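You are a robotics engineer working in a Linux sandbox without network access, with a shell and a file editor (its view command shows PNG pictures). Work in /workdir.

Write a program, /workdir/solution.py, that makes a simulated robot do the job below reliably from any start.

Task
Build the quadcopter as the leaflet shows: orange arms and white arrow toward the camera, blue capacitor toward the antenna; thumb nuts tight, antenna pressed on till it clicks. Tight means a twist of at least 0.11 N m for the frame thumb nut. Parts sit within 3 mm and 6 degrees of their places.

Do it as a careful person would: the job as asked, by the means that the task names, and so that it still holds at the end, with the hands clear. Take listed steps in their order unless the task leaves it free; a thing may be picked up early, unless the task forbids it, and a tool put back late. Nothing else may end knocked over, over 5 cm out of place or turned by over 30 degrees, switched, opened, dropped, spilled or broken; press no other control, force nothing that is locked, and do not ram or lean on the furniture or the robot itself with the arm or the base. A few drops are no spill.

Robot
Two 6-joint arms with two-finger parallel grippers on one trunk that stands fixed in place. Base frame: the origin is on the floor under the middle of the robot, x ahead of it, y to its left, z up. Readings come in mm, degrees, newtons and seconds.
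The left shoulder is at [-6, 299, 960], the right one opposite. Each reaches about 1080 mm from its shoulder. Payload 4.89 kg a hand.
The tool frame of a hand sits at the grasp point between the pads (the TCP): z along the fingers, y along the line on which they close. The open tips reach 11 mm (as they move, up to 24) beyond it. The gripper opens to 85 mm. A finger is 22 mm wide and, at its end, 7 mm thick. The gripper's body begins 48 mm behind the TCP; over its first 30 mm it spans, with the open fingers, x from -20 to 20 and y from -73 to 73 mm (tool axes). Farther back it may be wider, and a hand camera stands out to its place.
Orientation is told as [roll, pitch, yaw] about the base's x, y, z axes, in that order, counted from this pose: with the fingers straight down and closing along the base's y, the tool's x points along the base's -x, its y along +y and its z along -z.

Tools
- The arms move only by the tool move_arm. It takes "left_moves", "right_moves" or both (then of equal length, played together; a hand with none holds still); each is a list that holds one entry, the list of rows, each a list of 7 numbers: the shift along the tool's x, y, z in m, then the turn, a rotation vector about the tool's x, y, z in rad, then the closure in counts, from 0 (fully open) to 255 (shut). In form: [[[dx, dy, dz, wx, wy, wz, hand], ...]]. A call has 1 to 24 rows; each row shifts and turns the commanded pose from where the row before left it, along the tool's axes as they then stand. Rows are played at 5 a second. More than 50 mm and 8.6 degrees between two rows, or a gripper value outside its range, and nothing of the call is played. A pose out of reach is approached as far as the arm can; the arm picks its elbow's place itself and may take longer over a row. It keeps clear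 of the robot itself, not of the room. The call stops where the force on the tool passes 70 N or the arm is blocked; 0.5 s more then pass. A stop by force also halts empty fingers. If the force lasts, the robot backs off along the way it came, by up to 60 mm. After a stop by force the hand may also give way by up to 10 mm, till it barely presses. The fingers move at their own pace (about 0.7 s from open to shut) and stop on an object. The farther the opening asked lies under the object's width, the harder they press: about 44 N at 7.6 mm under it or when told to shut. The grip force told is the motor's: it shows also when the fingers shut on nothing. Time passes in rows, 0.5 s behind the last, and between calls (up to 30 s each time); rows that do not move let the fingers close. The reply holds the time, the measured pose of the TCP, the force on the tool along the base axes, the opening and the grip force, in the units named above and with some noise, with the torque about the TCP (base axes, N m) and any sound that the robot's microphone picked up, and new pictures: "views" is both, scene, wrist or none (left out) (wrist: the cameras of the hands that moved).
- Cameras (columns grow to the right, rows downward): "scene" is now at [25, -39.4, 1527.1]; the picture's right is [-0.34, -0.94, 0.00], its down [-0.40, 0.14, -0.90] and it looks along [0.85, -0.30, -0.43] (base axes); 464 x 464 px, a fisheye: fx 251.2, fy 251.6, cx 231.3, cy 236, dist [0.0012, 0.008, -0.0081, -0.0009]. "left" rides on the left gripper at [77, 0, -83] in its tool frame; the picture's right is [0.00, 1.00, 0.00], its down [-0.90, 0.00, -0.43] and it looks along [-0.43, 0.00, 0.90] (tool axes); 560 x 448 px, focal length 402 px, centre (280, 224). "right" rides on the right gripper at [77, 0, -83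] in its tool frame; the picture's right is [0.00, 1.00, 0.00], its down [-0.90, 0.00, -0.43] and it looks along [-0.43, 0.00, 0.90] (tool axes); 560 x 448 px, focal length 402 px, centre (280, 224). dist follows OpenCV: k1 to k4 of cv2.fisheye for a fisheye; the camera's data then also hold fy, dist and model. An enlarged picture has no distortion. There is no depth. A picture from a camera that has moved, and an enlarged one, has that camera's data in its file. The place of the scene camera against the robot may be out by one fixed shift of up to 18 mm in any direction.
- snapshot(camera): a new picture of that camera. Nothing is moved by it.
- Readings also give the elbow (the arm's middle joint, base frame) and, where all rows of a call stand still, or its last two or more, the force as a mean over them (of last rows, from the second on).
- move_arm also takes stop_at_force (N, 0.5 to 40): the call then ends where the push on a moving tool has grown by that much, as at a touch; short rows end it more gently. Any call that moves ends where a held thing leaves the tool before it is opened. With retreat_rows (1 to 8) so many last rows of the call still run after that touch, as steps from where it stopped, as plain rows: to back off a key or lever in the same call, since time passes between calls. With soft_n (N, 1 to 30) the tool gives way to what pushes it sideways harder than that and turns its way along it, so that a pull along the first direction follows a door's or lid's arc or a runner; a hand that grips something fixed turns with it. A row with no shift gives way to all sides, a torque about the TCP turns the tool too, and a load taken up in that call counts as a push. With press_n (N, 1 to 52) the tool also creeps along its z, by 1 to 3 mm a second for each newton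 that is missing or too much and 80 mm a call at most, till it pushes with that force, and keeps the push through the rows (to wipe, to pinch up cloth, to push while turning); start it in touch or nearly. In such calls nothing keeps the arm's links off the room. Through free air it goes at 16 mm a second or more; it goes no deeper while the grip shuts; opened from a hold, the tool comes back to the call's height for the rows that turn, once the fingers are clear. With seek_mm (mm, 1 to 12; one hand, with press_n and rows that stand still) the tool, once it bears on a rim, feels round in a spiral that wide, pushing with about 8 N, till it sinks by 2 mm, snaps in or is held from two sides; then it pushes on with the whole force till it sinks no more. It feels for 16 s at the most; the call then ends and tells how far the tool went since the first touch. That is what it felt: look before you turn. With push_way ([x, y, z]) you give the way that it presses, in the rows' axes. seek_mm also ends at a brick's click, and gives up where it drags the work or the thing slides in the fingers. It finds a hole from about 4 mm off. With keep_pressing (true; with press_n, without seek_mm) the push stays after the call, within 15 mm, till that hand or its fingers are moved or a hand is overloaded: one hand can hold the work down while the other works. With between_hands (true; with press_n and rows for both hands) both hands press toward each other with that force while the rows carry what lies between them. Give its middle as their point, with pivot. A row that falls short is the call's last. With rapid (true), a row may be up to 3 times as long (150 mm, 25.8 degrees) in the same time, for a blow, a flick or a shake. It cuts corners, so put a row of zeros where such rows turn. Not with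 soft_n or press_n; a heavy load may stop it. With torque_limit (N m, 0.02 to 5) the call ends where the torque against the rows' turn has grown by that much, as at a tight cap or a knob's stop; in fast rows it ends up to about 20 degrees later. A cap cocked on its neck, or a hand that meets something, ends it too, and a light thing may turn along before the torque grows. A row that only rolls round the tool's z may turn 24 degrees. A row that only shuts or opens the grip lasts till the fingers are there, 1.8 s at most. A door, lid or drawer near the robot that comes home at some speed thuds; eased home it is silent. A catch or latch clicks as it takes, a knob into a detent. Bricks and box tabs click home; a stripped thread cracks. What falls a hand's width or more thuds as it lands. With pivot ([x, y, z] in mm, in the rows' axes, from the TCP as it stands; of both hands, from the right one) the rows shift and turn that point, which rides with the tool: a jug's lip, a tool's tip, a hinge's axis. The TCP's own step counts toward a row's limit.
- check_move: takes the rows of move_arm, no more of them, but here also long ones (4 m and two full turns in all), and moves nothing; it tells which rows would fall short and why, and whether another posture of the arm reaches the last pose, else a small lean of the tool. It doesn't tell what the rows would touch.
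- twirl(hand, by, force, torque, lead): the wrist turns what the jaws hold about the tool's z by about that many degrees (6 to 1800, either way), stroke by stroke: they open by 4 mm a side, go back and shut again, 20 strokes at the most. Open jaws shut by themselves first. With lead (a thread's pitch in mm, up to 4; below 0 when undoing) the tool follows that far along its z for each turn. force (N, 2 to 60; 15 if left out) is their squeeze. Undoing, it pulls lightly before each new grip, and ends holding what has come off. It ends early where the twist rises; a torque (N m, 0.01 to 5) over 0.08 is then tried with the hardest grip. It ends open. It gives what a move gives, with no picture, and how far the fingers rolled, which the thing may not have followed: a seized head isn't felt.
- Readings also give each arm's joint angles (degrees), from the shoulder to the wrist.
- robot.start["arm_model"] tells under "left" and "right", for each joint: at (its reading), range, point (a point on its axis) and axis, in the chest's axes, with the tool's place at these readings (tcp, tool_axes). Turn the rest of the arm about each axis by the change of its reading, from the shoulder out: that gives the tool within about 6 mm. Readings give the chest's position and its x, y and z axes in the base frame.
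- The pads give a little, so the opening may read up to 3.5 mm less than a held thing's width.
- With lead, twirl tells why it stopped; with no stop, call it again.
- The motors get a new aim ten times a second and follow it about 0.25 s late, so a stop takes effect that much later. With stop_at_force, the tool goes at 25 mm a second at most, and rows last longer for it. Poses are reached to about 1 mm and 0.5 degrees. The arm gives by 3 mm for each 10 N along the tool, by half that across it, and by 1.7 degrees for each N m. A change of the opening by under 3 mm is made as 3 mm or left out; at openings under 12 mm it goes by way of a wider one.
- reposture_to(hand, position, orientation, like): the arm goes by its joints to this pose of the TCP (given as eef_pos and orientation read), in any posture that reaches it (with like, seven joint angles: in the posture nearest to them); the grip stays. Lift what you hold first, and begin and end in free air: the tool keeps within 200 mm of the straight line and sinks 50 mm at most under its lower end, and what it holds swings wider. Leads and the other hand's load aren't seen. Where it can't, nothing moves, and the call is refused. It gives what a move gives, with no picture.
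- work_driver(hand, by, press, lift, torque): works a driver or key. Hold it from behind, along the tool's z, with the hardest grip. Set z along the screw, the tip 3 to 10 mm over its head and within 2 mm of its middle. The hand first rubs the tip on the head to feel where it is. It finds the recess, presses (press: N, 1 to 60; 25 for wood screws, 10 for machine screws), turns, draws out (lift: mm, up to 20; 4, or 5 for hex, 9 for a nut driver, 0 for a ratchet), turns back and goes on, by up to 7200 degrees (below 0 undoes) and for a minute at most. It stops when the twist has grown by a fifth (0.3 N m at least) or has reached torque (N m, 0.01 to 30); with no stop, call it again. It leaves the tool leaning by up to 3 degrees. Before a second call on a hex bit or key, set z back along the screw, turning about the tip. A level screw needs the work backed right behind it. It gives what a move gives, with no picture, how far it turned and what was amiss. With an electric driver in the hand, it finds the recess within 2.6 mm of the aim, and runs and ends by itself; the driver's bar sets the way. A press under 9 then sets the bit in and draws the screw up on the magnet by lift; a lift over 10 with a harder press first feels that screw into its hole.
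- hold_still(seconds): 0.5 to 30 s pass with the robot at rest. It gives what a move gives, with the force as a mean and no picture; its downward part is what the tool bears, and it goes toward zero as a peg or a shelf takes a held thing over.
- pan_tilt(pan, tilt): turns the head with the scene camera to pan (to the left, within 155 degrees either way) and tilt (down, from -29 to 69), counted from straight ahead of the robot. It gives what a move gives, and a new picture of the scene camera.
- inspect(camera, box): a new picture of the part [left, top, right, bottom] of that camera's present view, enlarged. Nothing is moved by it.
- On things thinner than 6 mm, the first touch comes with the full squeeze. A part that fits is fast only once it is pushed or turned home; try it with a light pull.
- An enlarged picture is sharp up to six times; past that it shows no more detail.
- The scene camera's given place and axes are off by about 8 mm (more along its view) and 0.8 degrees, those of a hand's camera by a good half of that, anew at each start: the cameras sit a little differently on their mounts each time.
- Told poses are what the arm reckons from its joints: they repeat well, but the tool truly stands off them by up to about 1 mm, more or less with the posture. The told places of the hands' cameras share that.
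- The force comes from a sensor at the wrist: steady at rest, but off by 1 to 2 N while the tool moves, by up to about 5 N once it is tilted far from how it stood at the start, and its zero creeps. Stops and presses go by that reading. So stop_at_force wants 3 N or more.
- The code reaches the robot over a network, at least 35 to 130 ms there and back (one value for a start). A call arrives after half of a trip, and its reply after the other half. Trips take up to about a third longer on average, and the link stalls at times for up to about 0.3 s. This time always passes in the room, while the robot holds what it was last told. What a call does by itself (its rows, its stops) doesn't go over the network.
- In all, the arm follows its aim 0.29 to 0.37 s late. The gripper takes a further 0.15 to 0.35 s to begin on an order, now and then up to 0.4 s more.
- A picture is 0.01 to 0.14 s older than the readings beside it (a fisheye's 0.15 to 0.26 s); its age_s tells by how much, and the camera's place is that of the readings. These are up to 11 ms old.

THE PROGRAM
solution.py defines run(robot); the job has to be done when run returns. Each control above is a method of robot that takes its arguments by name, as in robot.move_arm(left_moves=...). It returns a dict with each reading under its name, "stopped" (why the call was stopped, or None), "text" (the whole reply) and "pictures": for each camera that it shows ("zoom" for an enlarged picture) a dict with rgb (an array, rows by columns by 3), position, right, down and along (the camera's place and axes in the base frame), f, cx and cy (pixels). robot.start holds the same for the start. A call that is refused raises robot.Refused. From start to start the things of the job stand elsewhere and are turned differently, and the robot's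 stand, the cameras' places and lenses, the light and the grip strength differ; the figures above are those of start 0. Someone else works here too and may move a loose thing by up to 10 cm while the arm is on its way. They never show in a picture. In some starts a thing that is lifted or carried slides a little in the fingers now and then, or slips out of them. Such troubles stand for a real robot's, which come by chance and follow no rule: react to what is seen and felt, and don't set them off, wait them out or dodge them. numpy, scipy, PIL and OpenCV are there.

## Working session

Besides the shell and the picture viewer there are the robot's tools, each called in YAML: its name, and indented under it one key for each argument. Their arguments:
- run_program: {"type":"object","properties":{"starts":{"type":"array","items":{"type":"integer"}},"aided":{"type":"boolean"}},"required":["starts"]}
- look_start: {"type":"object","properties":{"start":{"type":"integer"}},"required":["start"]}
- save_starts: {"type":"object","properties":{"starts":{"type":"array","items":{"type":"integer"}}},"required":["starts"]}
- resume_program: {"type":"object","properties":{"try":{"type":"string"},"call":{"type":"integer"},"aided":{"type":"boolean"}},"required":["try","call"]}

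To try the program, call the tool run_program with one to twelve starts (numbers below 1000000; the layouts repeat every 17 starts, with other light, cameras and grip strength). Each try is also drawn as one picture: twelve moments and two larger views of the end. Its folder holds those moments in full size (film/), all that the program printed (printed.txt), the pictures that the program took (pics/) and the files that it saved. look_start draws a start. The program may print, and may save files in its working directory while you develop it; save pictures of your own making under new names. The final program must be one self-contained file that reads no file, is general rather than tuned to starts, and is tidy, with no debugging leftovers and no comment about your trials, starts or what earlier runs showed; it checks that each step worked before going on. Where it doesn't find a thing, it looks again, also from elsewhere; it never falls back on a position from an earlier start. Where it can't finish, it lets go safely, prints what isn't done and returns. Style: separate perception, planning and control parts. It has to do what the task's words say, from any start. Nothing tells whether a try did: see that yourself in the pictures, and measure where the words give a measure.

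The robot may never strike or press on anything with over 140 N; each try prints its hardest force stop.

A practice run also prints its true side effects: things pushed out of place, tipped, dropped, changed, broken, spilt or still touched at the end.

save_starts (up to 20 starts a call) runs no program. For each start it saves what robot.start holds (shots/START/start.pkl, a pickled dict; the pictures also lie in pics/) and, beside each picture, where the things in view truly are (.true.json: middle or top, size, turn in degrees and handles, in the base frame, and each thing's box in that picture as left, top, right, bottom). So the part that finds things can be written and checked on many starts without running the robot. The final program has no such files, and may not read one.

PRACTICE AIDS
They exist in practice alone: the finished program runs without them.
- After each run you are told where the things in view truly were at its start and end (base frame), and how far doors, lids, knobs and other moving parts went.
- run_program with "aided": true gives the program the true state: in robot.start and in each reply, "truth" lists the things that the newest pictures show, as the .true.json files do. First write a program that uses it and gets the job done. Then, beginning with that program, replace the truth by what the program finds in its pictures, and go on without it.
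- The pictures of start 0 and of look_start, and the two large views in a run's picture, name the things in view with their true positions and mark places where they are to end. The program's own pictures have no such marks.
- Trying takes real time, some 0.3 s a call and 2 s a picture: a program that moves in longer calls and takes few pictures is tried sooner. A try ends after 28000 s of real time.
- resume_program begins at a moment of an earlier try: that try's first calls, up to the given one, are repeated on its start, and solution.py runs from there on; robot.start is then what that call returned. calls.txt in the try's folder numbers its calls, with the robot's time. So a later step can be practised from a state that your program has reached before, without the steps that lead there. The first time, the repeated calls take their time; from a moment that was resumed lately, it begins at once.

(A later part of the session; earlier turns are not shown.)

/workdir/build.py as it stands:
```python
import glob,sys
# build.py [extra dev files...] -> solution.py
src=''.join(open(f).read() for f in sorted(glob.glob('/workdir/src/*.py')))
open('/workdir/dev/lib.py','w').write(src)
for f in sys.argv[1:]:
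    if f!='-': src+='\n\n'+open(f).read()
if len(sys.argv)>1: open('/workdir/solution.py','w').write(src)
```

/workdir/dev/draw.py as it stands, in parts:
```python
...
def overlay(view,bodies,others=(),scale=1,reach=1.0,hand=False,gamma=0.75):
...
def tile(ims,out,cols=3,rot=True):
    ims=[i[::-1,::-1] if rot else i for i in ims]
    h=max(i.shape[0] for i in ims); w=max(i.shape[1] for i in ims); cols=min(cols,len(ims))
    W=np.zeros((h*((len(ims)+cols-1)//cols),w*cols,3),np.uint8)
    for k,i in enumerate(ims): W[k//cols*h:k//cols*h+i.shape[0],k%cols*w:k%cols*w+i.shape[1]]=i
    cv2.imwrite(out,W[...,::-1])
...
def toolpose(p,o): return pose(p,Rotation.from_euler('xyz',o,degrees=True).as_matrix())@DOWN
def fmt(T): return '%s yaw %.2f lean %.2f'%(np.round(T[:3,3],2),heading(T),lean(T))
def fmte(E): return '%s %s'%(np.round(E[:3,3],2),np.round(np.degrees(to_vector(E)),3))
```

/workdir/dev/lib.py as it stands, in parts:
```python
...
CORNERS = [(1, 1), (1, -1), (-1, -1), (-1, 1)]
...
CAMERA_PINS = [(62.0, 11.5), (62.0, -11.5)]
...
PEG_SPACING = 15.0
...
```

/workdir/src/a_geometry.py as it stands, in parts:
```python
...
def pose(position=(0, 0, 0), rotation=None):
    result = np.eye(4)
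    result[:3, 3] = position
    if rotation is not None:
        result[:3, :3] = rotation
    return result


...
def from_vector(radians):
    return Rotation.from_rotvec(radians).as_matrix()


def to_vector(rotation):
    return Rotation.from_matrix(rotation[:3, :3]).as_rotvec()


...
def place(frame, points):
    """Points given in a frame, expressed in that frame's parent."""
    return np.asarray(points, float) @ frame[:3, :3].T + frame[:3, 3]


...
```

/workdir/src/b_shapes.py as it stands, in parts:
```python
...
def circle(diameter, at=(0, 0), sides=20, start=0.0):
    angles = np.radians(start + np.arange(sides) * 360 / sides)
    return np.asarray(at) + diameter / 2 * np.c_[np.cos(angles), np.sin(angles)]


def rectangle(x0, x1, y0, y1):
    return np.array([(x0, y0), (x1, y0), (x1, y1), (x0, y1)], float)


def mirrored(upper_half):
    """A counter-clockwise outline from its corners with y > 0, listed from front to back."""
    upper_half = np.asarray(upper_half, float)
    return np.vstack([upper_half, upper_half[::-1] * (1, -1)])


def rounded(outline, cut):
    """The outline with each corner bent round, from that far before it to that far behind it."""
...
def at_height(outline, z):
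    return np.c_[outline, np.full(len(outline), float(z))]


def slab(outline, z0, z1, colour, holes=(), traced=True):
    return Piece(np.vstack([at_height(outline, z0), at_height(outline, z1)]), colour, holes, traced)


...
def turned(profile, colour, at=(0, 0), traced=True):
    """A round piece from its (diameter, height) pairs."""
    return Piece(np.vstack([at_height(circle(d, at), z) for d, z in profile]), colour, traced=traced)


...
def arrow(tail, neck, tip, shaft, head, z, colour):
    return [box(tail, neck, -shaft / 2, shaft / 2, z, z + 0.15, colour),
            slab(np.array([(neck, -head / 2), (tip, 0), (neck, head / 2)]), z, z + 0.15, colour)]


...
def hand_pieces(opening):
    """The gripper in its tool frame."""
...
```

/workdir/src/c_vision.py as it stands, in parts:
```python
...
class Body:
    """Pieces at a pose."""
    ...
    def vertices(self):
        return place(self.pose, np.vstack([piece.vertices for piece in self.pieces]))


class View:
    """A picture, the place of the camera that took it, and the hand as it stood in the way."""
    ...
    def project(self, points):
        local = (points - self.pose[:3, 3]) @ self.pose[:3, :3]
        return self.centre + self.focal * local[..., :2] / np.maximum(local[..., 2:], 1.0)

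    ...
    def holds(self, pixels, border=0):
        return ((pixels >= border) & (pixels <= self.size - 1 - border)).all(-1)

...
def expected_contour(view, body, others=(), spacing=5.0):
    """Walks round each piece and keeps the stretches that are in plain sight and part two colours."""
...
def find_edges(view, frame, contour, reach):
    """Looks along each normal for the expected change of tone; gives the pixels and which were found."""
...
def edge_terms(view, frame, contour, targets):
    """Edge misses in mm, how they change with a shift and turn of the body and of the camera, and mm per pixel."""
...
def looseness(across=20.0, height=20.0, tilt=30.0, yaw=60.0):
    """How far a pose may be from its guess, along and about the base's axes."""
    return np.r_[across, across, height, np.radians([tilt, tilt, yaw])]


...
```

```bash
cd /workdir && ls start0/pics runs runs/004_start0 runs/004_start0/pics | head -80; cat shots/0/pics/000_scene.true.json | head -c 6000; cat solution.py | head -60
```

```text
runs:
002_start0
003_start0
004_start0
004_start1
004_start2
004_start3
004_start4
004_start5
004_start6
004_start7
004_start8
005_start10
005_start11
005_start12
005_start13
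005_start14
005_start15
005_start16
005_start9
006_start0
007_start0

runs/004_start0:
calls.txt
film
film.png
pics
printed.txt
solution.py
truth.json

runs/004_start0/pics:
000_left.json
000_left.png
000_right.json
000_right.png
000_scene.json
000_scene.png
001_left.json
001_left.png
002_right.json
002_right.png
003_zoom.json
003_zoom.png
004_zoom.json
004_zoom.png
005_zoom.json
005_zoom.png
007_zoom.json
007_zoom.png
008_zoom.json
008_zoom.png
009_zoom.json
009_zoom.png
010_zoom.json
010_zoom.png
011_zoom.json
011_zoom.png
013_right.json
013_right.png
013_scene.json
013_scene.png

start0/pics:
000_left.json
000_left.png
000_right.json
000_right.png
000_scene.json
000_scene.png
{"time_s": 0.0, "things": [{"name": "bottom plate", "centre": [908.0, -248.0, 767.0], "size": [171.0, 58.0, 55.0], "yaw": 100.0, "tilt": 0, "foot_top_z": [740.0, 795.0], "box": [191, 293, 226, 314]}, {"name": "orange motor arm", "centre": [727.0, 145.0, 763.0], "size": [140.0, 28.0, 49.0], "yaw": 55.0, "tilt": 3, "foot_top_z": [735.0, 791.0], "box": [111, 339, 144, 358]}, {"name": "standoff", "centre": [761.0, -511.0, 758.0], "size": [10.0, 10.0, 28.0], "yaw": 23.0, "tilt": 0, "foot_top_z": [744.0, 772.0]}, {"name": "orange motor arm", "centre": [883.0, -1.0, 769.0], "size": [140.0, 28.0, 49.0], "yaw": -91.0, "tilt": 0, "foot_top_z": [744.0, 793.0], "box": [141, 311, 169, 324]}, {"name": "standoff", "centre": [860.0, -616.0, 758.0], "size": [10.0, 10.0, 28.0], "yaw": 143.0, "tilt": 0, "foot_top_z": [744.0, 772.0]}, {"name": "teal motor arm", "centre": [833.0, 0.0, 769.0], "size": [140.0, 28.0, 49.0], "yaw": -91.0, "tilt": 0, "foot_top_z": [744.0, 793.0], "box": [142, 317, 176, 332]}, {"name": "standoff", "centre": [736.0, -604.0, 754.0], "size": [10.0, 10.0, 28.0], "yaw": 167.0, "tilt": 0, "foot_top_z":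 [740.0, 768.0]}, {"name": "teal motor arm", "centre": [933.0, -2.0, 769.0], "size": [140.0, 28.0, 49.0], "yaw": -91.0, "tilt": 0, "foot_top_z": [744.0, 793.0]}, {"name": "standoff", "centre": [802.0, -575.0, 758.0], "size": [10.0, 10.0, 28.0], "yaw": 1.0, "tilt": 0, "foot_top_z": [744.0, 772.0]}, {"name": "clamp plate", "centre": [781.0, -703.0, 770.0], "size": [82.0, 58.0, 24.0], "yaw": -147.0, "tilt": 5, "foot_top_z": [754.0, 786.0], "box": [299, 293, 312, 303]}, {"name": "speed controller board", "centre": [885.0, -487.0, 749.0], "size": [59.0, 42.0, 10.0], "yaw": -90.0, "tilt": 0, "foot_top_z": [744.0, 754.0], "box": [253, 293, 265, 301]}, {"name": "nose camera", "centre": [811.0, 126.0, 757.0], "size": [28.0, 32.0, 27.0], "yaw": -91.0, "tilt": 0, "foot_top_z": [744.0, 771.0], "box": [127, 329, 134, 340]}, {"name": "top plate", "centre": [866.0, -691.0, 755.0], "size": [136.0, 58.0, 4.0], "yaw": -2.0, "tilt": 0, "foot_top_z": [753.0, 757.0]}, {"name": "frame thumb nut", "centre": [791.0, -475.0, 750.0], "size": [17.0, 17.0, 12.0], "yaw": -90.0, "tilt": 0, "foot_top_z": [744.0, 756.0]}, {"name": "frame thumb nut", "centre": [897.0, -588.0, 750.0], "size": [17.0, 17.0, 12.0], "yaw": 162.0, "tilt": 0, "foot_top_z": [744.0, 756.0]}, {"name": "tail antenna", "centre": [897.0, 129.0, 780.0], "size": [18.0, 18.0, 72.0], "yaw": -91.0, "tilt": 0, "foot_top_z": [744.0, 816.0]}]}import numpy as np, json, pickle
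from scipy.spatial.transform import Rotation as Rot
from PIL import Image
R0=np.diag([-1.,1.,-1.])
def ori2R(o): return Rot.from_euler('xyz',o,degrees=True).as_matrix()@R0
def R2ori(R): return Rot.from_matrix(R@R0).as_euler('xyz',degrees=True)
class Arm:
    def __init__(s,robot,side):
        s.r=robot; s.side=side; s.last=robot.start; s.grip=0
        s.p=np.array(robot.start[side+'_eef_pos'],float); s.R=ori2R(robot.start[side+'_orientation'])
    def rows(s,p,R,grip=None,step=45,ang=8):
        g=s.grip if grip is None else grip
        rv=Rot.from_matrix(s.R.T@R).as_rotvec()
        n=int(max(1,np.ceil(np.linalg.norm(p-s.p)/step),np.ceil(np.degrees(np.linalg.norm(rv))/ang)))
        out=[];Rc=s.R
        for i in range(n):
            d=Rc.T@(p-s.p)/n/1000
            out.append([*map(float,d),*map(float,rv/n),int(g)])
            Rc=Rc@Rot.from_rotvec(rv/n).as_matrix()
        return out
    def go(s,p,o,grip=None,step=45,**kw):
        p=np.array(p,float); R=ori2R(o) if np.shape(o)==(3,) else o
        rows=s.rows(p,R,grip,step)
        if grip is not None: s.grip=grip
        for i in range(0,len(rows),24):
            k=dict(kw)
            if i+24<len(rows): k.pop('views',None)
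            r=s.r.move_arm(**{s.side+'_moves':[rows[i:i+24]]},**k)
        s.p=p; s.R=R; s.last=r
        if r['stopped']:
            print('STOPPED',r['stopped']); s.p=np.array(r[s.side+'_eef_pos'],float); s.R=ori2R(r[s.side+'_orientation'])
        return r
    def look(s,target,dist,tilt,yaw,**kw):
        # camera looks at target from dist, tilt = angle of view from straight down, toward yaw
        R=ori2R([0,-(tilt-25.5),yaw])
        al=R@np.array([-0.43,0,0.903])
        p=np.array(target)-al*dist-R@np.array([77,0,-83.])
        return s.go(p,R,**kw)
def save(pic,name):
    Image.fromarray(pic['rgb']).save(name+'.png')
    pickle.dump(pic,open(name+'.pkl','wb'))
def run(robot):
    R=Arm(robot,'right')
    def st(r,tag): print(tag,r['time'],r['right_eef_pos'],r['right_orientation'],r['right_force'],r['right_gripper_width'],r['stopped'])
    def mv(rows,**k): return robot.move_arm(right_moves=[rows],**k)
    r=R.go([760,-330,800],[0,0,0]); st(r,'arr')
    for i in range(2): st(robot.hold_still(seconds=0.5),'hold')
    for i in range(10): r=mv([[0.0003,0,0,0,0,0,0]])
    st(r,'10 x 0.3'); 
    D=[]
    for g in [0,40,80,120,160,200,220,255]:
        r=mv([[0,0,0,0,0,0,g]]+[[0,0,0,0,0,0,g]]*3,views='wrist'); st(r,'g%d'%g); D.append((g,r))
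        r=mv([[0,0,0.004,0,0,0,g]]*14,stop_at_force=4); st(r,' touch'); 
        if g==0: print(r['text'])
        r=robot.hold_still(seconds=0.5); st(r,' hold')
        z=r['right_eef_pos'][2]
        r=mv([[0,0,(z-780)/1000,0,0,0,g]]); st(r,' up')
    pickle.dump(D,open('fingers.pkl','wb'))
    r=mv([[0,0,-0.04,0,0,0,0]]*2)
    print(robot.check_move(right_moves=[[[-0.4,0,0,0,0,0,0]]]))
```

View /workdir/start0/pics/000_scene.png

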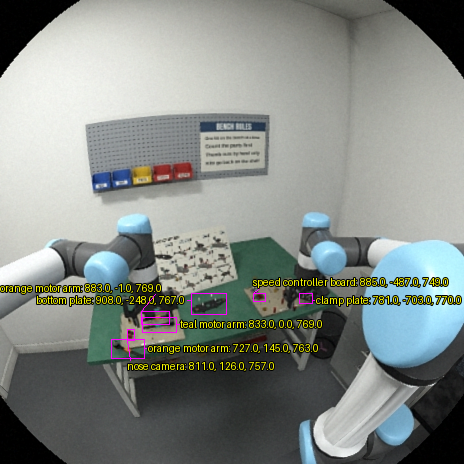

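```bash
cd /workdir && cat runs/004_start0/calls.txt | cut -c1-200; cat dev/mont.py dev/look.py dev/off.py; python3 - <<'E'
import cv2,glob,numpy as np
fs=sorted(glob.glob('runs/004_start0/pics/0*_*.png'))
fs=[f for f in fs if 'scene' not in f][2:]
ims=[cv2.imread(f) for f in fs]
W=np.zeros((448*4,560*3,3),np.uint8)
for k,i in enumerate(ims[:12]): W[k//3*448:k//3*448+448,k%3*560:k%3*560+560]=i[::-1,::-1]
cv2.imwrite('pics/a.png',W); print(fs)
E
```

```text
1 2.0 s move_arm
2 4.7 s move_arm
3 4.8 s inspect
4 5.0 s inspect
5 5.0 s inspect
6 5.1 s inspect
7 5.2 s inspect
8 5.3 s inspect
9 5.5 s inspect
10 5.5 s inspect
11 8.1 s move_arm
12 10.5 s move_arm
import sys
from PIL import Image
# mont.py out cols rot files...
out,cols,rot=sys.argv[1],int(sys.argv[2]),int(sys.argv[3])
ims=[Image.open(f).convert('RGB').rotate(rot) for f in sys.argv[4:]]
w=max(i.size[0] for i in ims);h=max(i.size[1] for i in ims)
W=Image.new('RGB',(w*cols,h*((len(ims)+cols-1)//cols)))
for i,m in enumerate(ims): W.paste(m,((i%cols)*w,(i//cols)*h))
W.save(out)
import pickle,sys,numpy as np
from PIL import Image, ImageDraw
def sheet(pics,out,cols=3,rot=180,scale=1,labels=None):
    ims=[Image.fromarray(p if isinstance(p,np.ndarray) else p['rgb']).rotate(rot) for p in pics]
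    if scale!=1: ims=[i.resize((int(i.size[0]*scale),int(i.size[1]*scale)),Image.LANCZOS) for i in ims]
    w=max(i.size[0] for i in ims);h=max(i.size[1] for i in ims)
    W=Image.new('RGB',(w*min(cols,len(ims)),h*((len(ims)+cols-1)//cols)))
    for i,m in enumerate(ims):
        if labels: ImageDraw.Draw(m).text((4,4),str(labels[i]),fill='yellow')
        W.paste(m,((i%cols)*w,(i//cols)*h))
    W.save(out)
import pickle,sys,numpy as np,cv2
from scipy.optimize import least_squares
from scipy.spatial.transform import Rotation as Rot
def camR(p):
    R=np.stack([p['right'],p['down'],p['along']],1); u,_,v=np.linalg.svd(R); return u@v
class Cam:
    def __init__(s,p,x=np.zeros(7)):
        R=camR(p); s.R=R@Rot.from_rotvec(x[:3]/100).as_matrix(); s.p=p['position']+R@x[3:6]
        s.f=p['f']*(1+x[6]/100); s.c=np.array([p['cx'],p['cy']])-0.5; s.rgb=p['rgb']
    def proj(s,X):
        q=(np.asarray(X)-s.p)@s.R; return s.c+s.f*q[...,:2]/q[...,2:]
    def ray(s,uv):
        uv=np.asarray(uv,float); v=np.concatenate([(uv-s.c)/s.f,np.ones(uv.shape[:-1]+(1,))],-1); return v@s.R.T
    def onz(s,uv,z):
        d=s.ray(uv); return s.p+d*((z-s.p[2])/d[...,2:])
def ortho(cams,o,ex,ey,xr,yr,res,grid=5):
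    xs=np.arange(xr[0],xr[1],res); ys=np.arange(yr[1],yr[0],-res)
    X=np.array(o)+xs[None,:,None]*np.array(ex)+ys[:,None,None]*np.array(ey)
    out=np.zeros(X.shape[:2]+(3,),np.uint8)
    for c in cams:
        uv=c.proj(X).astype(np.float32); m=(uv[...,0]>0)&(uv[...,0]<559)&(uv[...,1]>0)&(uv[...,1]<447)
        out[m]=cv2.remap(c.rgb,uv[...,0],uv[...,1],cv2.INTER_CUBIC)[m]
    out=(255*(out/255.)**0.7).astype(np.uint8)
    if grid:
        g=out.copy()
        for x in np.arange(np.ceil(xr[0]/grid)*grid,xr[1],grid):
            u=int(round((x-xr[0])/res)); cv2.line(g,(u,0),(u,out.shape[0]),(0,255,255),1)
        for y in np.arange(np.ceil(yr[0]/grid)*grid,yr[1],grid):
            v=int(round((yr[1]-y)/res)); cv2.line(g,(0,v),(out.shape[1],v),(0,255,255),1)
        out=cv2.addWeighted(out,0.75,g,0.25,0)
        for x in np.arange(np.ceil(xr[0]/grid/2)*grid*2,xr[1],grid*2): cv2.putText(out,'%g'%x,(int((x-xr[0])/res)-8,12),0,0.38,(255,255,0),1)
        for y in np.arange(np.ceil(yr[0]/grid/2)*grid*2,yr[1],grid*2): cv2.putText(out,'%g'%y,(1,int((yr[1]-y)/res)+4),0,0.38,(255,255,0),1)
    return out
def imsave(n,a): cv2.imwrite(n,a[...,::-1])
['runs/004_start0/pics/001_left.png', 'runs/004_start0/pics/002_right.png', 'runs/004_start0/pics/003_zoom.png', 'runs/004_start0/pics/004_zoom.png', 'runs/004_start0/pics/005_zoom.png', 'runs/004_start0/pics/007_zoom.png', 'runs/004_start0/pics/008_zoom.png', 'runs/004_start0/pics/009_zoom.png', 'runs/004_start0/pics/010_zoom.png', 'runs/004_start0/pics/011_zoom.png', 'runs/004_start0/pics/013_right.png']
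```

View /workdir/pics/a.png

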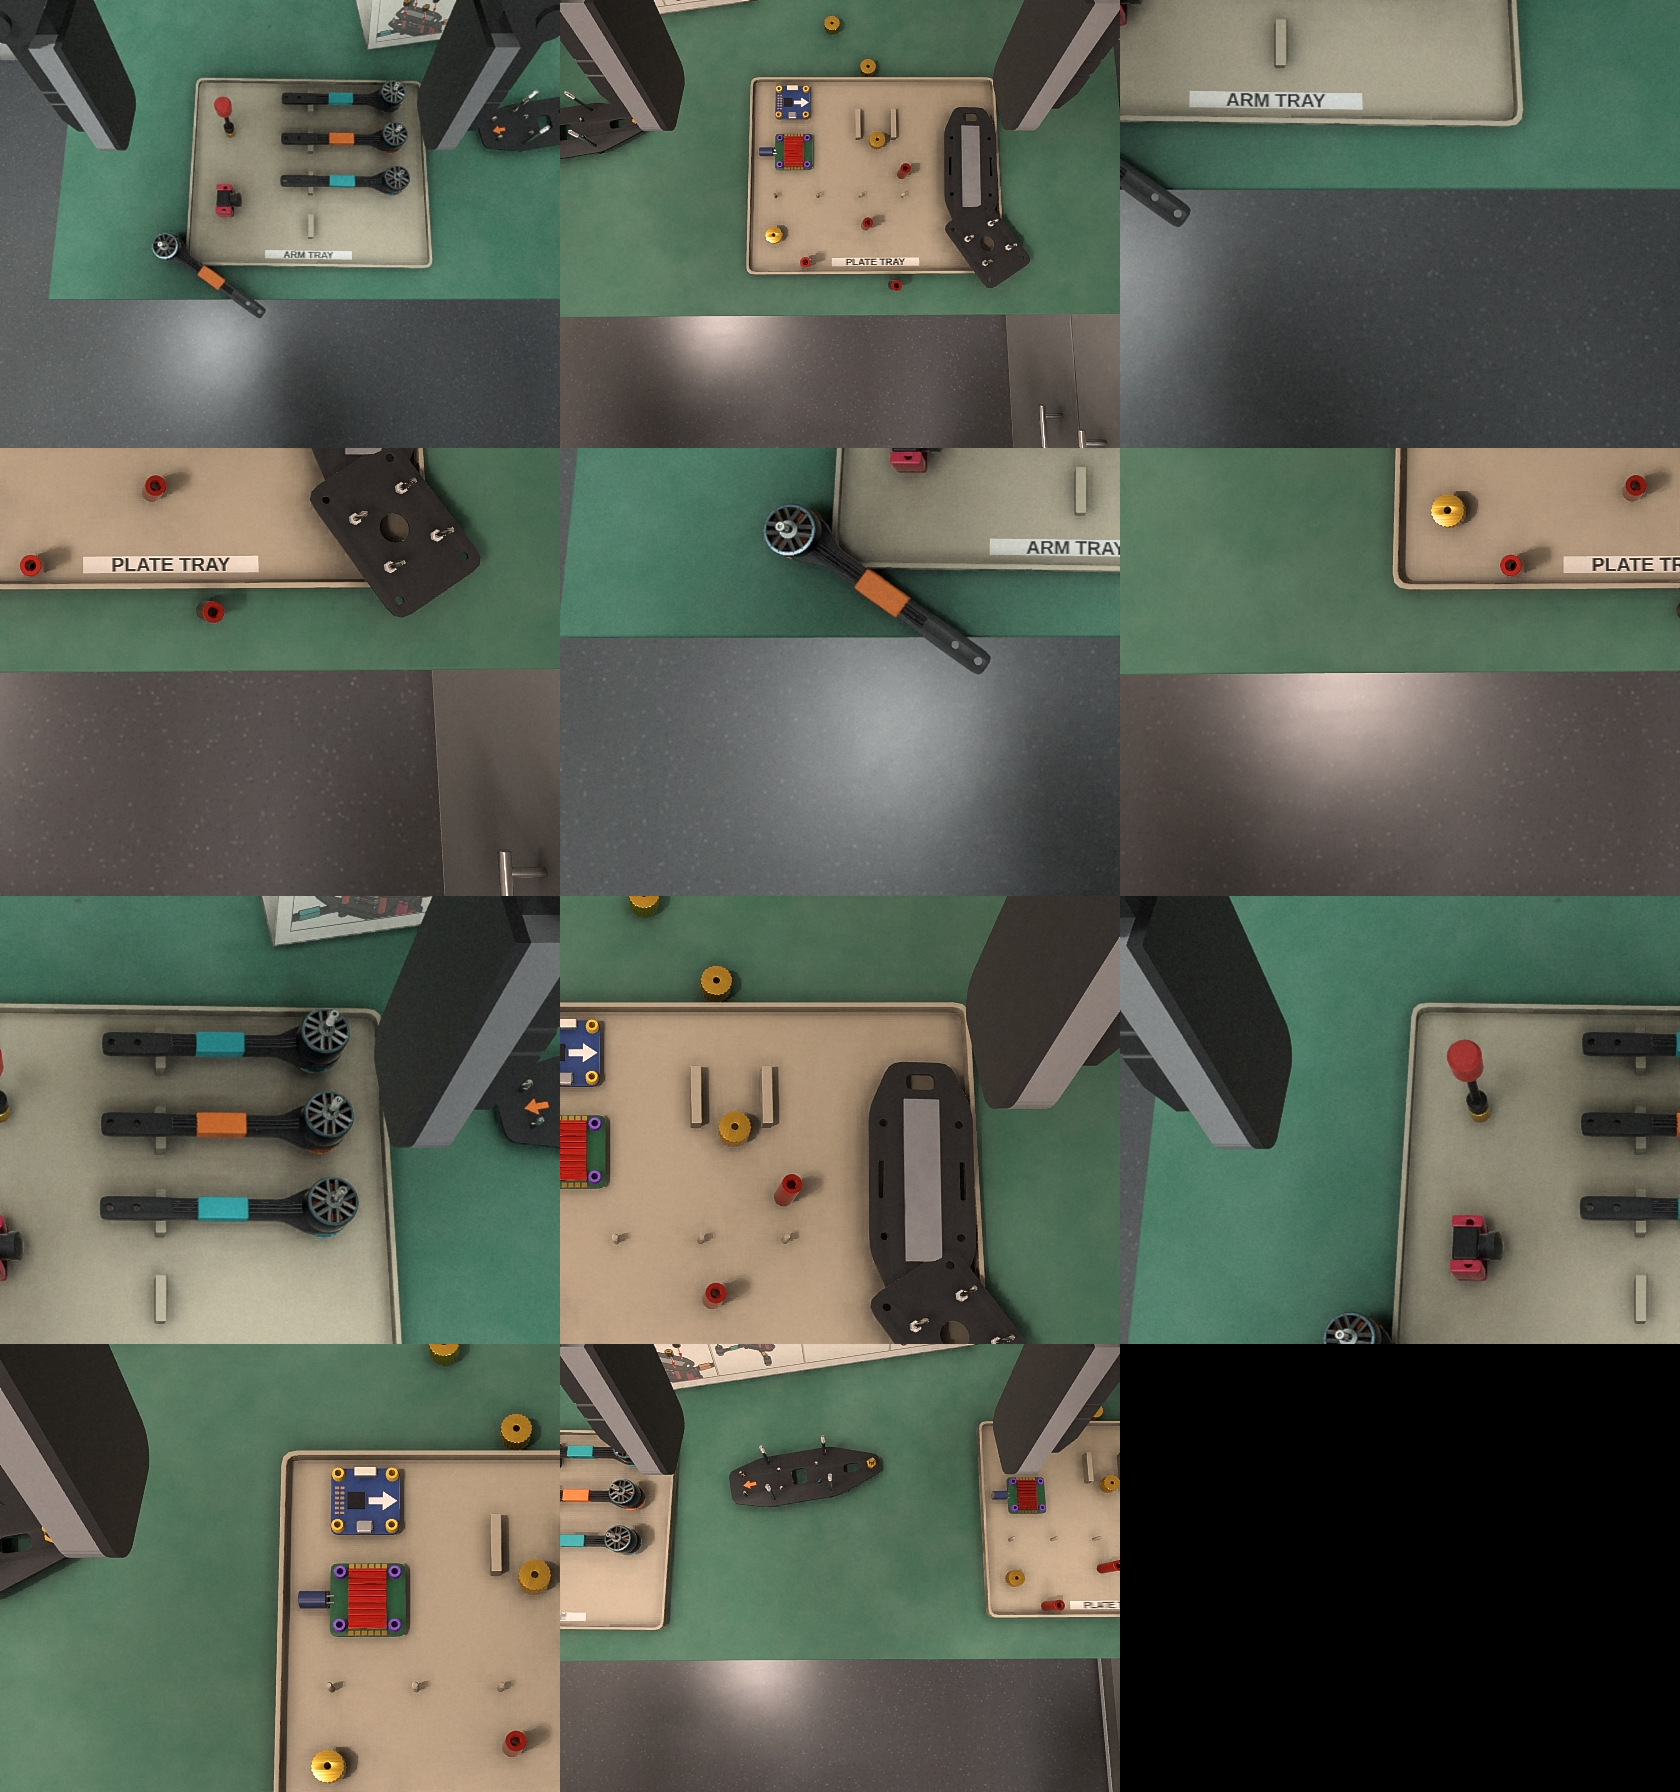

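```bash
cd /workdir && cat > dev/dimfit.py <<'E'
# bundle fit of model dimensions. builders use P(name, value)
from draw import *
import pickle,time,lib
VAL={}; USED=[]
def P(n,v):
    VAL.setdefault(n,float(v)); USED.append(n); return VAL[n]
def allverts(pieces):
    out=[]
    for p in pieces:
        out.append(p.vertices)
        for h in p.holes: out+= [at_height(h,p.low[2]),at_height(h,p.high[2])]
    return np.vstack(out)
def interp(view,body,pts):
    # for each contour point: two indices in allverts and share
    A=[];B=[];o=0
    for p in body.pieces:
        px=view.project(place(body.pose,p.vertices)).astype(np.float32)
        if p.traced:
            h=cv2.convexHull(px,returnPoints=False).ravel()+o; A+=list(h);B+=list(np.roll(h,-1))
        o+=len(p.vertices)
        for h in p.holes:
            for _ in range(2):
                i=np.arange(len(h))+o; A+=list(i);B+=list(np.roll(i,-1)); o+=len(h)
    V=allverts(body.pieces);A=np.array(A);B=np.array(B);d=V[B]-V[A]
    t=np.clip(((pts[:,None]-V[A])*d).sum(-1)/np.maximum((d*d).sum(-1),1e-12),0,1)
    e=np.linalg.norm(V[A]+t[...,None]*d-pts[:,None],axis=-1); k=e.argmin(1)
    return A[k],B[k],t[np.arange(len(k)),k]
def dimfit(builders,frames,views,groups,E,reaches=(1.5,1,0.7,0.5,0.5),slack=None,gs=(0.3,0.03),dimsig=1.0,fixE=False,verbose=True):
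    names=[];own=[]
    for b in builders:
        USED.clear(); b(); own.append(list(dict.fromkeys(USED))); names+= [n for n in own[-1] if n not in names]
    v0=np.array([VAL[n] for n in names]); nb=len(builders); ng=max(groups)+1
    G=[np.eye(4) for _ in range(ng)]; f0=[f.copy() for f in frames]; frames=[f.copy() for f in frames]; E0=E.copy(); foc=0.
    for v in views: v.f0=getattr(v,'f0',v.focal)
    if slack is None: slack=[looseness()]*nb
    sig=np.r_[np.ravel(slack),looseness(10,15,2,2)*(1e-5 if fixE else 1),np.tile(looseness(gs[0],gs[0],gs[1],gs[1]),ng),np.full(len(names),dimsig),1e-6 if fixE!=0 else FOC]
    N=len(sig); oE=6*nb; oG=oE+6; oD=oG+6*ng
    def setv():
        for v,g in zip(views,groups): v.pose=v.told@E@G[g]; v.focal=v.f0*(1+foc)
    setv()
    for reach in reaches:
        bodies=[Body(b(),f) for b,f in zip(builders,frames)]; dV=[]
        for b,body,o in zip(builders,bodies,own):
            V=allverts(body.pieces); d=[]
            for n in o:
                VAL[n]+=0.01; d.append((allverts(b())-V)/0.01); VAL[n]-=0.01
            dV.append(np.array(d).reshape(len(o),len(V),3))
        M=[]
        for v,g in zip(views,groups):
            for k,body in enumerate(bodies):
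                if not v.holds(v.project(body.vertices())).any(): continue
                c=expected_contour(v,body,[b for b in bodies if b is not body],5.)
                if len(c.points)<4: continue
                a,b,t=interp(v,body,c.points); D=dV[k][:,a]*(1-t)[:,None]+dV[k][:,b]*t[:,None]
                M.append([v,g,k,c,D,*find_edges(v,body.pose,c,reach)])
        for nar in (0.6,0.4,0.3,0.2,0.2):
            dr=lambda f,g:np.r_[f[:3,3]-g[:3,3],to_vector(f[:3,:3]@g[:3,:3].T)]
            x=np.r_[np.ravel([dr(f,g) for f,g in zip(frames,f0)]),dr(E,np.eye(4))*(not fixE),np.ravel([dr(g,np.eye(4)) for g in G]),np.array([VAL[n] for n in names])-v0,foc]
            H=np.diag(1/sig**2); r=x/sig**2; ag=np.zeros(nb); ex=np.zeros(nb)+1e-9; ms=[]
            for v,g,k,c,D,tg,fd,cl in M:
                m,jb,jc,ps=edge_terms(v,frames[k],c,tg); nz=np.hypot(0.08,0.4*ps)
                w=fd*cl*c.weights/(1+(m/np.maximum(nar*reach,nz))**2)/nz**2
                J=np.zeros((len(m),N)); J[:,6*k:6*k+6]=jb; J[:,oE:oE+6]=jc; J[:,oG+6*g:oG+6*g+6]=jc
                for i,n in enumerate(own[k]): J[:,oD+names.index(n)]=((D[i]@frames[k][:3,:3].T)*jb[:,:3]).sum(1)
                J[:,-1]=((v.project(place(frames[k],c.points))-v.centre)*c.normals).sum(1)*ps
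                H+=J.T@(J*w[:,None]); r+=J.T@(w*m); ag[k]+=c.weights[fd&(abs(m)<0.25)].sum(); ex[k]+=c.weights.sum(); ms+=list(abs(m[fd]))
            s=-np.linalg.solve(H,r)
            frames=[pose(f[:3,3]+d[:3],from_vector(d[3:])@f[:3,:3]) for f,d in zip(frames,s[:oE].reshape(-1,6))]
            E=E@pose(s[oE:oE+3],from_vector(s[oE+3:oG])); G=[g@pose(d[:3],from_vector(d[3:])) for g,d in zip(G,s[oG:oD].reshape(-1,6))]
            for n,d in zip(names,s[oD:]): VAL[n]+=d
            foc+=s[-1]; setv()
            for v,g,k,c,D,*_ in M:
                if len(own[k]): c.points=c.points+np.einsum('k,knc->nc',np.array([s[oD+names.index(n)] for n in own[k]]),D)
        if verbose: print(reach,fmte(E),'foc %.4f'%foc,np.round(ag/ex,2),'med %.3f'%np.median(ms))
    sd=np.sqrt(np.diag(np.linalg.inv(H)))
    print(' '.join('%s=%.2f(%.2f)'%(n,VAL[n],e) for n,e in zip(names,sd[oD:])))
    for f in frames: print(fmt(f))
    return [Body(b(),f) for b,f in zip(builders,frames)],E,G
FOC=1e-6
E
cat > dev/t6.py <<'E'
from dimfit import *
import dimfit as df
def base():
    outline = rounded(mirrored([(P('xf',78), P('yf',18)), (P('x1',40), P('w',29)), (P('x2',-40), P('w',29)), (P('xr',-93), P('yr',10.5))]), [P('c0',8), P('c1',8), P('c1',8), P('c2',8), P('c2',8), P('c1',8), P('c1',8), P('c0',8)])
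    windows = [rounded(rectangle(P('wa',-8), P('wb',8), -P('wy',9), P('wy',9)), P('wc',4)), rounded(rectangle(P('va',-68), P('vb',-50), -P('vy',5), P('vy',5)), P('vc',4))]
    top=P('top',11)
    pieces = [slab(outline, P('bot',8), top, "black", windows)] + arrow(P('a0',49), P('a1',56), P('a2',63.2), P('as',3.6), P('ah',10), top, "orange")
    for a,b in CORNERS:
        x,y=a*P('sx',32),b*P('sy',21)
        peg = (x - np.sign(x) * PEG_SPACING / 2 ** 0.5, y - np.sign(y) * PEG_SPACING / 2 ** 0.5)
        pieces += [turned([(14, 0), (14, 8)], "black", (x, y), traced=False),
                   turned([(3.9, 11), (3.9, 43)], "metal", (x, y)),
                   turned([(P('sd',3.9), P('s0',43)), (P('sd',3.9), P('s1',53.7)), (P('st',2), 55)], "steel", (x, y)),
                   turned([(4, 11), (4, 14.3), (2, 15.6)], "metal", peg)]
    pieces += [turned([(3.4, 11), (3.4, 21.5), (1.6, 23)], "metal", at) for at in CAMERA_PINS]
    S=(P('sock',-82),0)
    return pieces + [turned([(14, 0), (14, 8)], "black", (-80, 0), traced=False),
                     slab(circle(P('hex',11.2), S, 6, 30), top, P('hexz',15), "gold"),
                     turned([(P('pd',6.4), 15), (P('pd',6.4), P('pz',22)), (4.6, P('pz',22)+1)], "gold", S)]
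D=pickle.load(open('runs/006_start0/data.pkl','rb')); c=pickle.load(open('dev/cal0b.pkl','rb')); E=c['E']
GA=np.array([78/118/.735,1,97/118/.787]); H=hand_pieces(85.2)
V=[View(d['pic'],E,GA,Body(H,toolpose(*d['pose'][:2]))) for d in D[:48]]
for i in range(0,48,4): print(np.round(D[i]['pose'][0]),np.round(D[i]['pose'][1]),round(V[i+1].focal))
idx=[i for i in range(48) if i%4]
df.FOC=0.01
B,E,G=dimfit([base],[c['base']],[V[i] for i in idx],[i//4 for i in idx],E)
for g in G: print(fmte(g))
pickle.dump(dict(E=E,base=B[0].pose,G=G),open('dev/cal0c.pkl','wb'))
tile([overlay(V[i],B) for i in (5,6,7,13,14,15)],'pics/a.png')
E
python3 build.py; time python3 dev/t6.py
```

```text
[ 869. -282.  898.] [ 0. 18. -0.] 1666
[ 821. -282.  896.] [ 0. -3. -0.] 1764
[ 771. -282.  871.] [  0. -28.  -0.] 1836
[ 805. -319.  885.] [ -3. -17.  46.] 2021
[ 842. -324.  891.] [-4. -9. 91.] 1955
[ 821. -367.  861.] [ -5. -35.  78.] 2116
[ 812. -252.  889.] [  3. -12. -45.] 1512
[ 842. -240.  891.] [  4.  -9. -91.] 1292
[ 830. -195.  862.] [  5. -35. -83.] 1136
[ 835. -238.  992.] [  4.   6. -89.] 2102
[ 792. -283.  989.] [0. 2. 0.] 2392
[ 836. -326.  992.] [-4.  6. 90.] 2367
1.5 [ 0.74 -3.42 10.25] [-0.164 -0.432  0.165] foc -0.0047 [0.77] med 0.039
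1 [ 0.8  -3.5  10.14] [-0.177 -0.442  0.171] foc -0.0041 [0.78] med 0.031
0.7 [ 0.83 -3.54 10.05] [-0.186 -0.445  0.17 ] foc -0.0033 [0.77] med 0.029
0.5 [ 0.87 -3.58 10.02] [-0.192 -0.451  0.177] foc -0.0027 [0.77] med 0.027
0.5 [ 0.87 -3.58 10.02] [-0.193 -0.452  0.178] foc -0.0026 [0.77] med 0.027
xf=78.14(0.18) yf=17.96(0.05) x1=40.17(0.13) w=28.91(0.07) x2=-40.16(0.11) xr=-93.19(0.21) yr=9.88(0.03) c0=6.80(0.10) c1=6.84(0.17) c2=6.81(0.12) wa=-8.18(0.04) wb=8.46(0.06) wy=9.33(0.04) wc=4.30(0.16) va=-68.51(0.18) vb=-49.85(0.16) vy=5.30(0.04) vc=4.40(0.26) top=10.95(0.14) bot=8.27(0.15) a0=49.20(0.12) a1=56.24(0.13) a2=63.36(0.15) as=3.45(0.04) ah=9.97(0.09) sx=32.13(0.07) sy=21.11(0.05) sd=4.08(0.02) s0=43.16(0.15) s1=53.65(0.11) st=1.90(0.22) sock=-82.38(0.19) hex=10.94(0.04) hexz=14.71(0.15) pd=5.96(0.05) pz=21.68(0.13)
[ 908.05 -239.94  740.15] yaw 99.78 lean 0.02
[-0.26  0.02  0.16] [ 0.007 -0.013 -0.001]
[-0.16  0.04  0.08] [ 0.006 -0.001 -0.009]
[ 0.15 -0.03  0.06] [ 0.002  0.013 -0.009]
[ 0.   -0.03  0.12] [ 0.006  0.011 -0.001]
[ 0.13  0.07 -0.08] [-0.002 -0.002 -0.005]
[-0.07  0.    0.  ] [ 0.006  0.008 -0.025]
[-0.07  0.23 -0.07] [-0.019 -0.006  0.023]
[ 0.14 -0.07 -0.04] [-0.023  0.002 -0.005]
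[ 0.02  0.23 -0.35] [ 0.037 -0.013  0.024]
[ 0.01 -0.2   0.31] [-0.011 -0.007 -0.014]
[ 0.08 -0.24 -0.09] [ 0.005 -0.001  0.007]
[ 0.02 -0.02 -0.09] [-0.013  0.007  0.016]
real	0m4.407s
user	0m5.595s
sys	0m0.212s
```

```bash
cd /workdir && sed -i "s/P('sx',32)/32/; s/P('sy',21)/21/; s/df.FOC=0.01/df.FOC=1e-6/; s/^for i in range(0,48,4): print.*//" dev/t6.py && sed -i "s/\[i\/\/4 for i in idx\],E)/[i\/\/4 for i in idx],E,gs=(0.5,0.05))/" dev/t6.py && python3 dev/t6.py
```

```text
1.5 [ 0.71 -3.63 10.57] [-0.201 -0.416  0.16 ] foc -0.0000 [0.77] med 0.039
1 [ 0.77 -3.67 10.55] [-0.213 -0.427  0.168] foc -0.0000 [0.78] med 0.031
0.7 [ 0.8  -3.67 10.53] [-0.217 -0.433  0.172] foc -0.0000 [0.77] med 0.028
0.5 [ 0.84 -3.68 10.53] [-0.22  -0.442  0.174] foc -0.0000 [0.77] med 0.026
0.5 [ 0.85 -3.7  10.55] [-0.22  -0.443  0.178] foc -0.0000 [0.77] med 0.026
xf=77.76(0.04) yf=17.87(0.03) x1=39.97(0.09) w=28.76(0.01) x2=-39.98(0.06) xr=-92.75(0.05) yr=9.83(0.02) c0=6.76(0.10) c1=6.82(0.17) c2=6.77(0.11) wa=-8.16(0.04) wb=8.45(0.06) wy=9.30(0.03) wc=4.30(0.16) va=-68.20(0.10) vb=-49.66(0.11) vy=5.28(0.03) vc=4.39(0.25) top=11.17(0.11) bot=8.46(0.11) a0=48.95(0.04) a1=55.96(0.04) a2=63.05(0.06) as=3.43(0.04) ah=9.92(0.09) sd=4.06(0.01) s0=43.21(0.16) s1=53.65(0.11) st=1.88(0.22) sock=-82.00(0.03) hex=10.89(0.03) hexz=14.90(0.12) pd=5.93(0.04) pz=21.83(0.11)
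[ 907.79 -240.09  740.02] yaw 99.78 lean 0.02
[-0.26  0.1   0.07] [ 0.02  -0.011 -0.   ]
[-0.17  0.08 -0.04] [ 0.013  0.003 -0.011]
[ 0.14 -0.01 -0.1 ] [ 0.008  0.018 -0.012]
[-0.05  0.    0.  ] [ 0.007  0.021 -0.002]
[ 0.18  0.09 -0.13] [-0.01  -0.022 -0.003]
[-0.13 -0.01  0.06] [ 0.001  0.01  -0.037]
[-0.03  0.17 -0.11] [-0.031 -0.01   0.036]
[ 0.14 -0.11 -0.01] [-0.032  0.009 -0.011]
[ 0.04  0.29 -0.24] [ 0.053 -0.005  0.021]
[ 0.01 -0.3   0.5 ] [-0.019 -0.009 -0.014]
[ 0.13 -0.29 -0.01] [ 0.004 -0.008  0.012]
[ 0.01 -0.03  0.03] [-0.015  0.003  0.023]
```

View /workdir/pics/a.png

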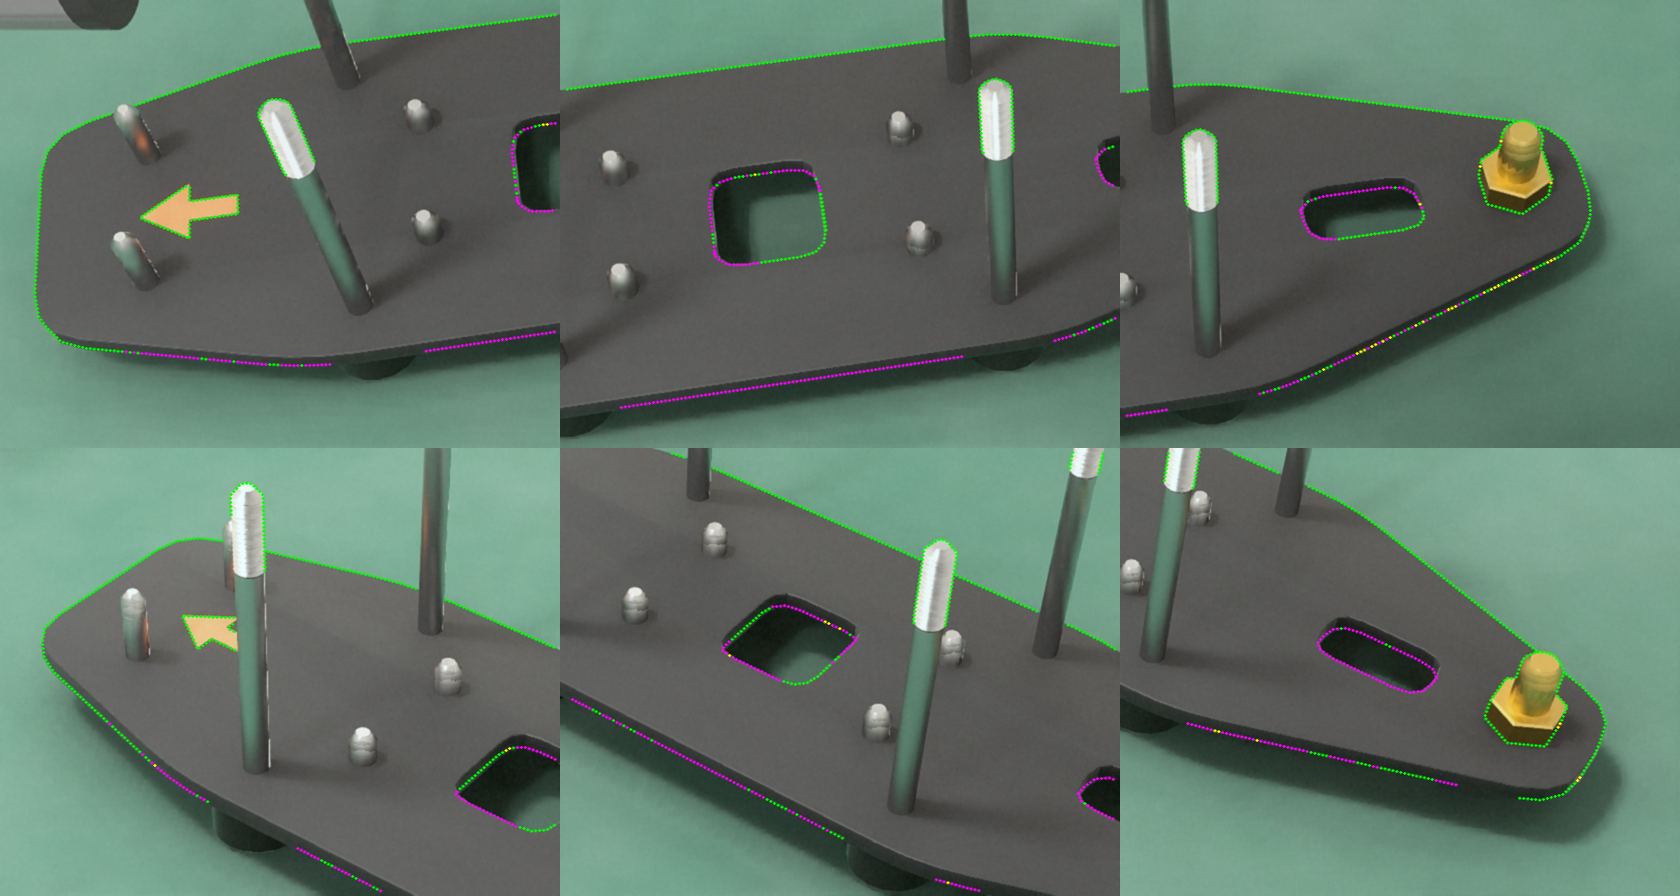

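```bash
cd /workdir && cat >> dev/t6.py <<'E'
a=overlay(V[6],B,scale=3)[::-1,::-1]; b=cv2.resize((255*(V[6].rgb/255).clip(0,1)**0.6).astype(np.uint8),None,fx=3,fy=3,interpolation=cv2.INTER_CUBIC)[::-1,::-1]
tile([a[950:1340,200:1500],b[950:1340,200:1500]],'pics/b.png',cols=1,rot=False)
E
python3 dev/t6.py >/dev/null
```

```text
(no output)
```

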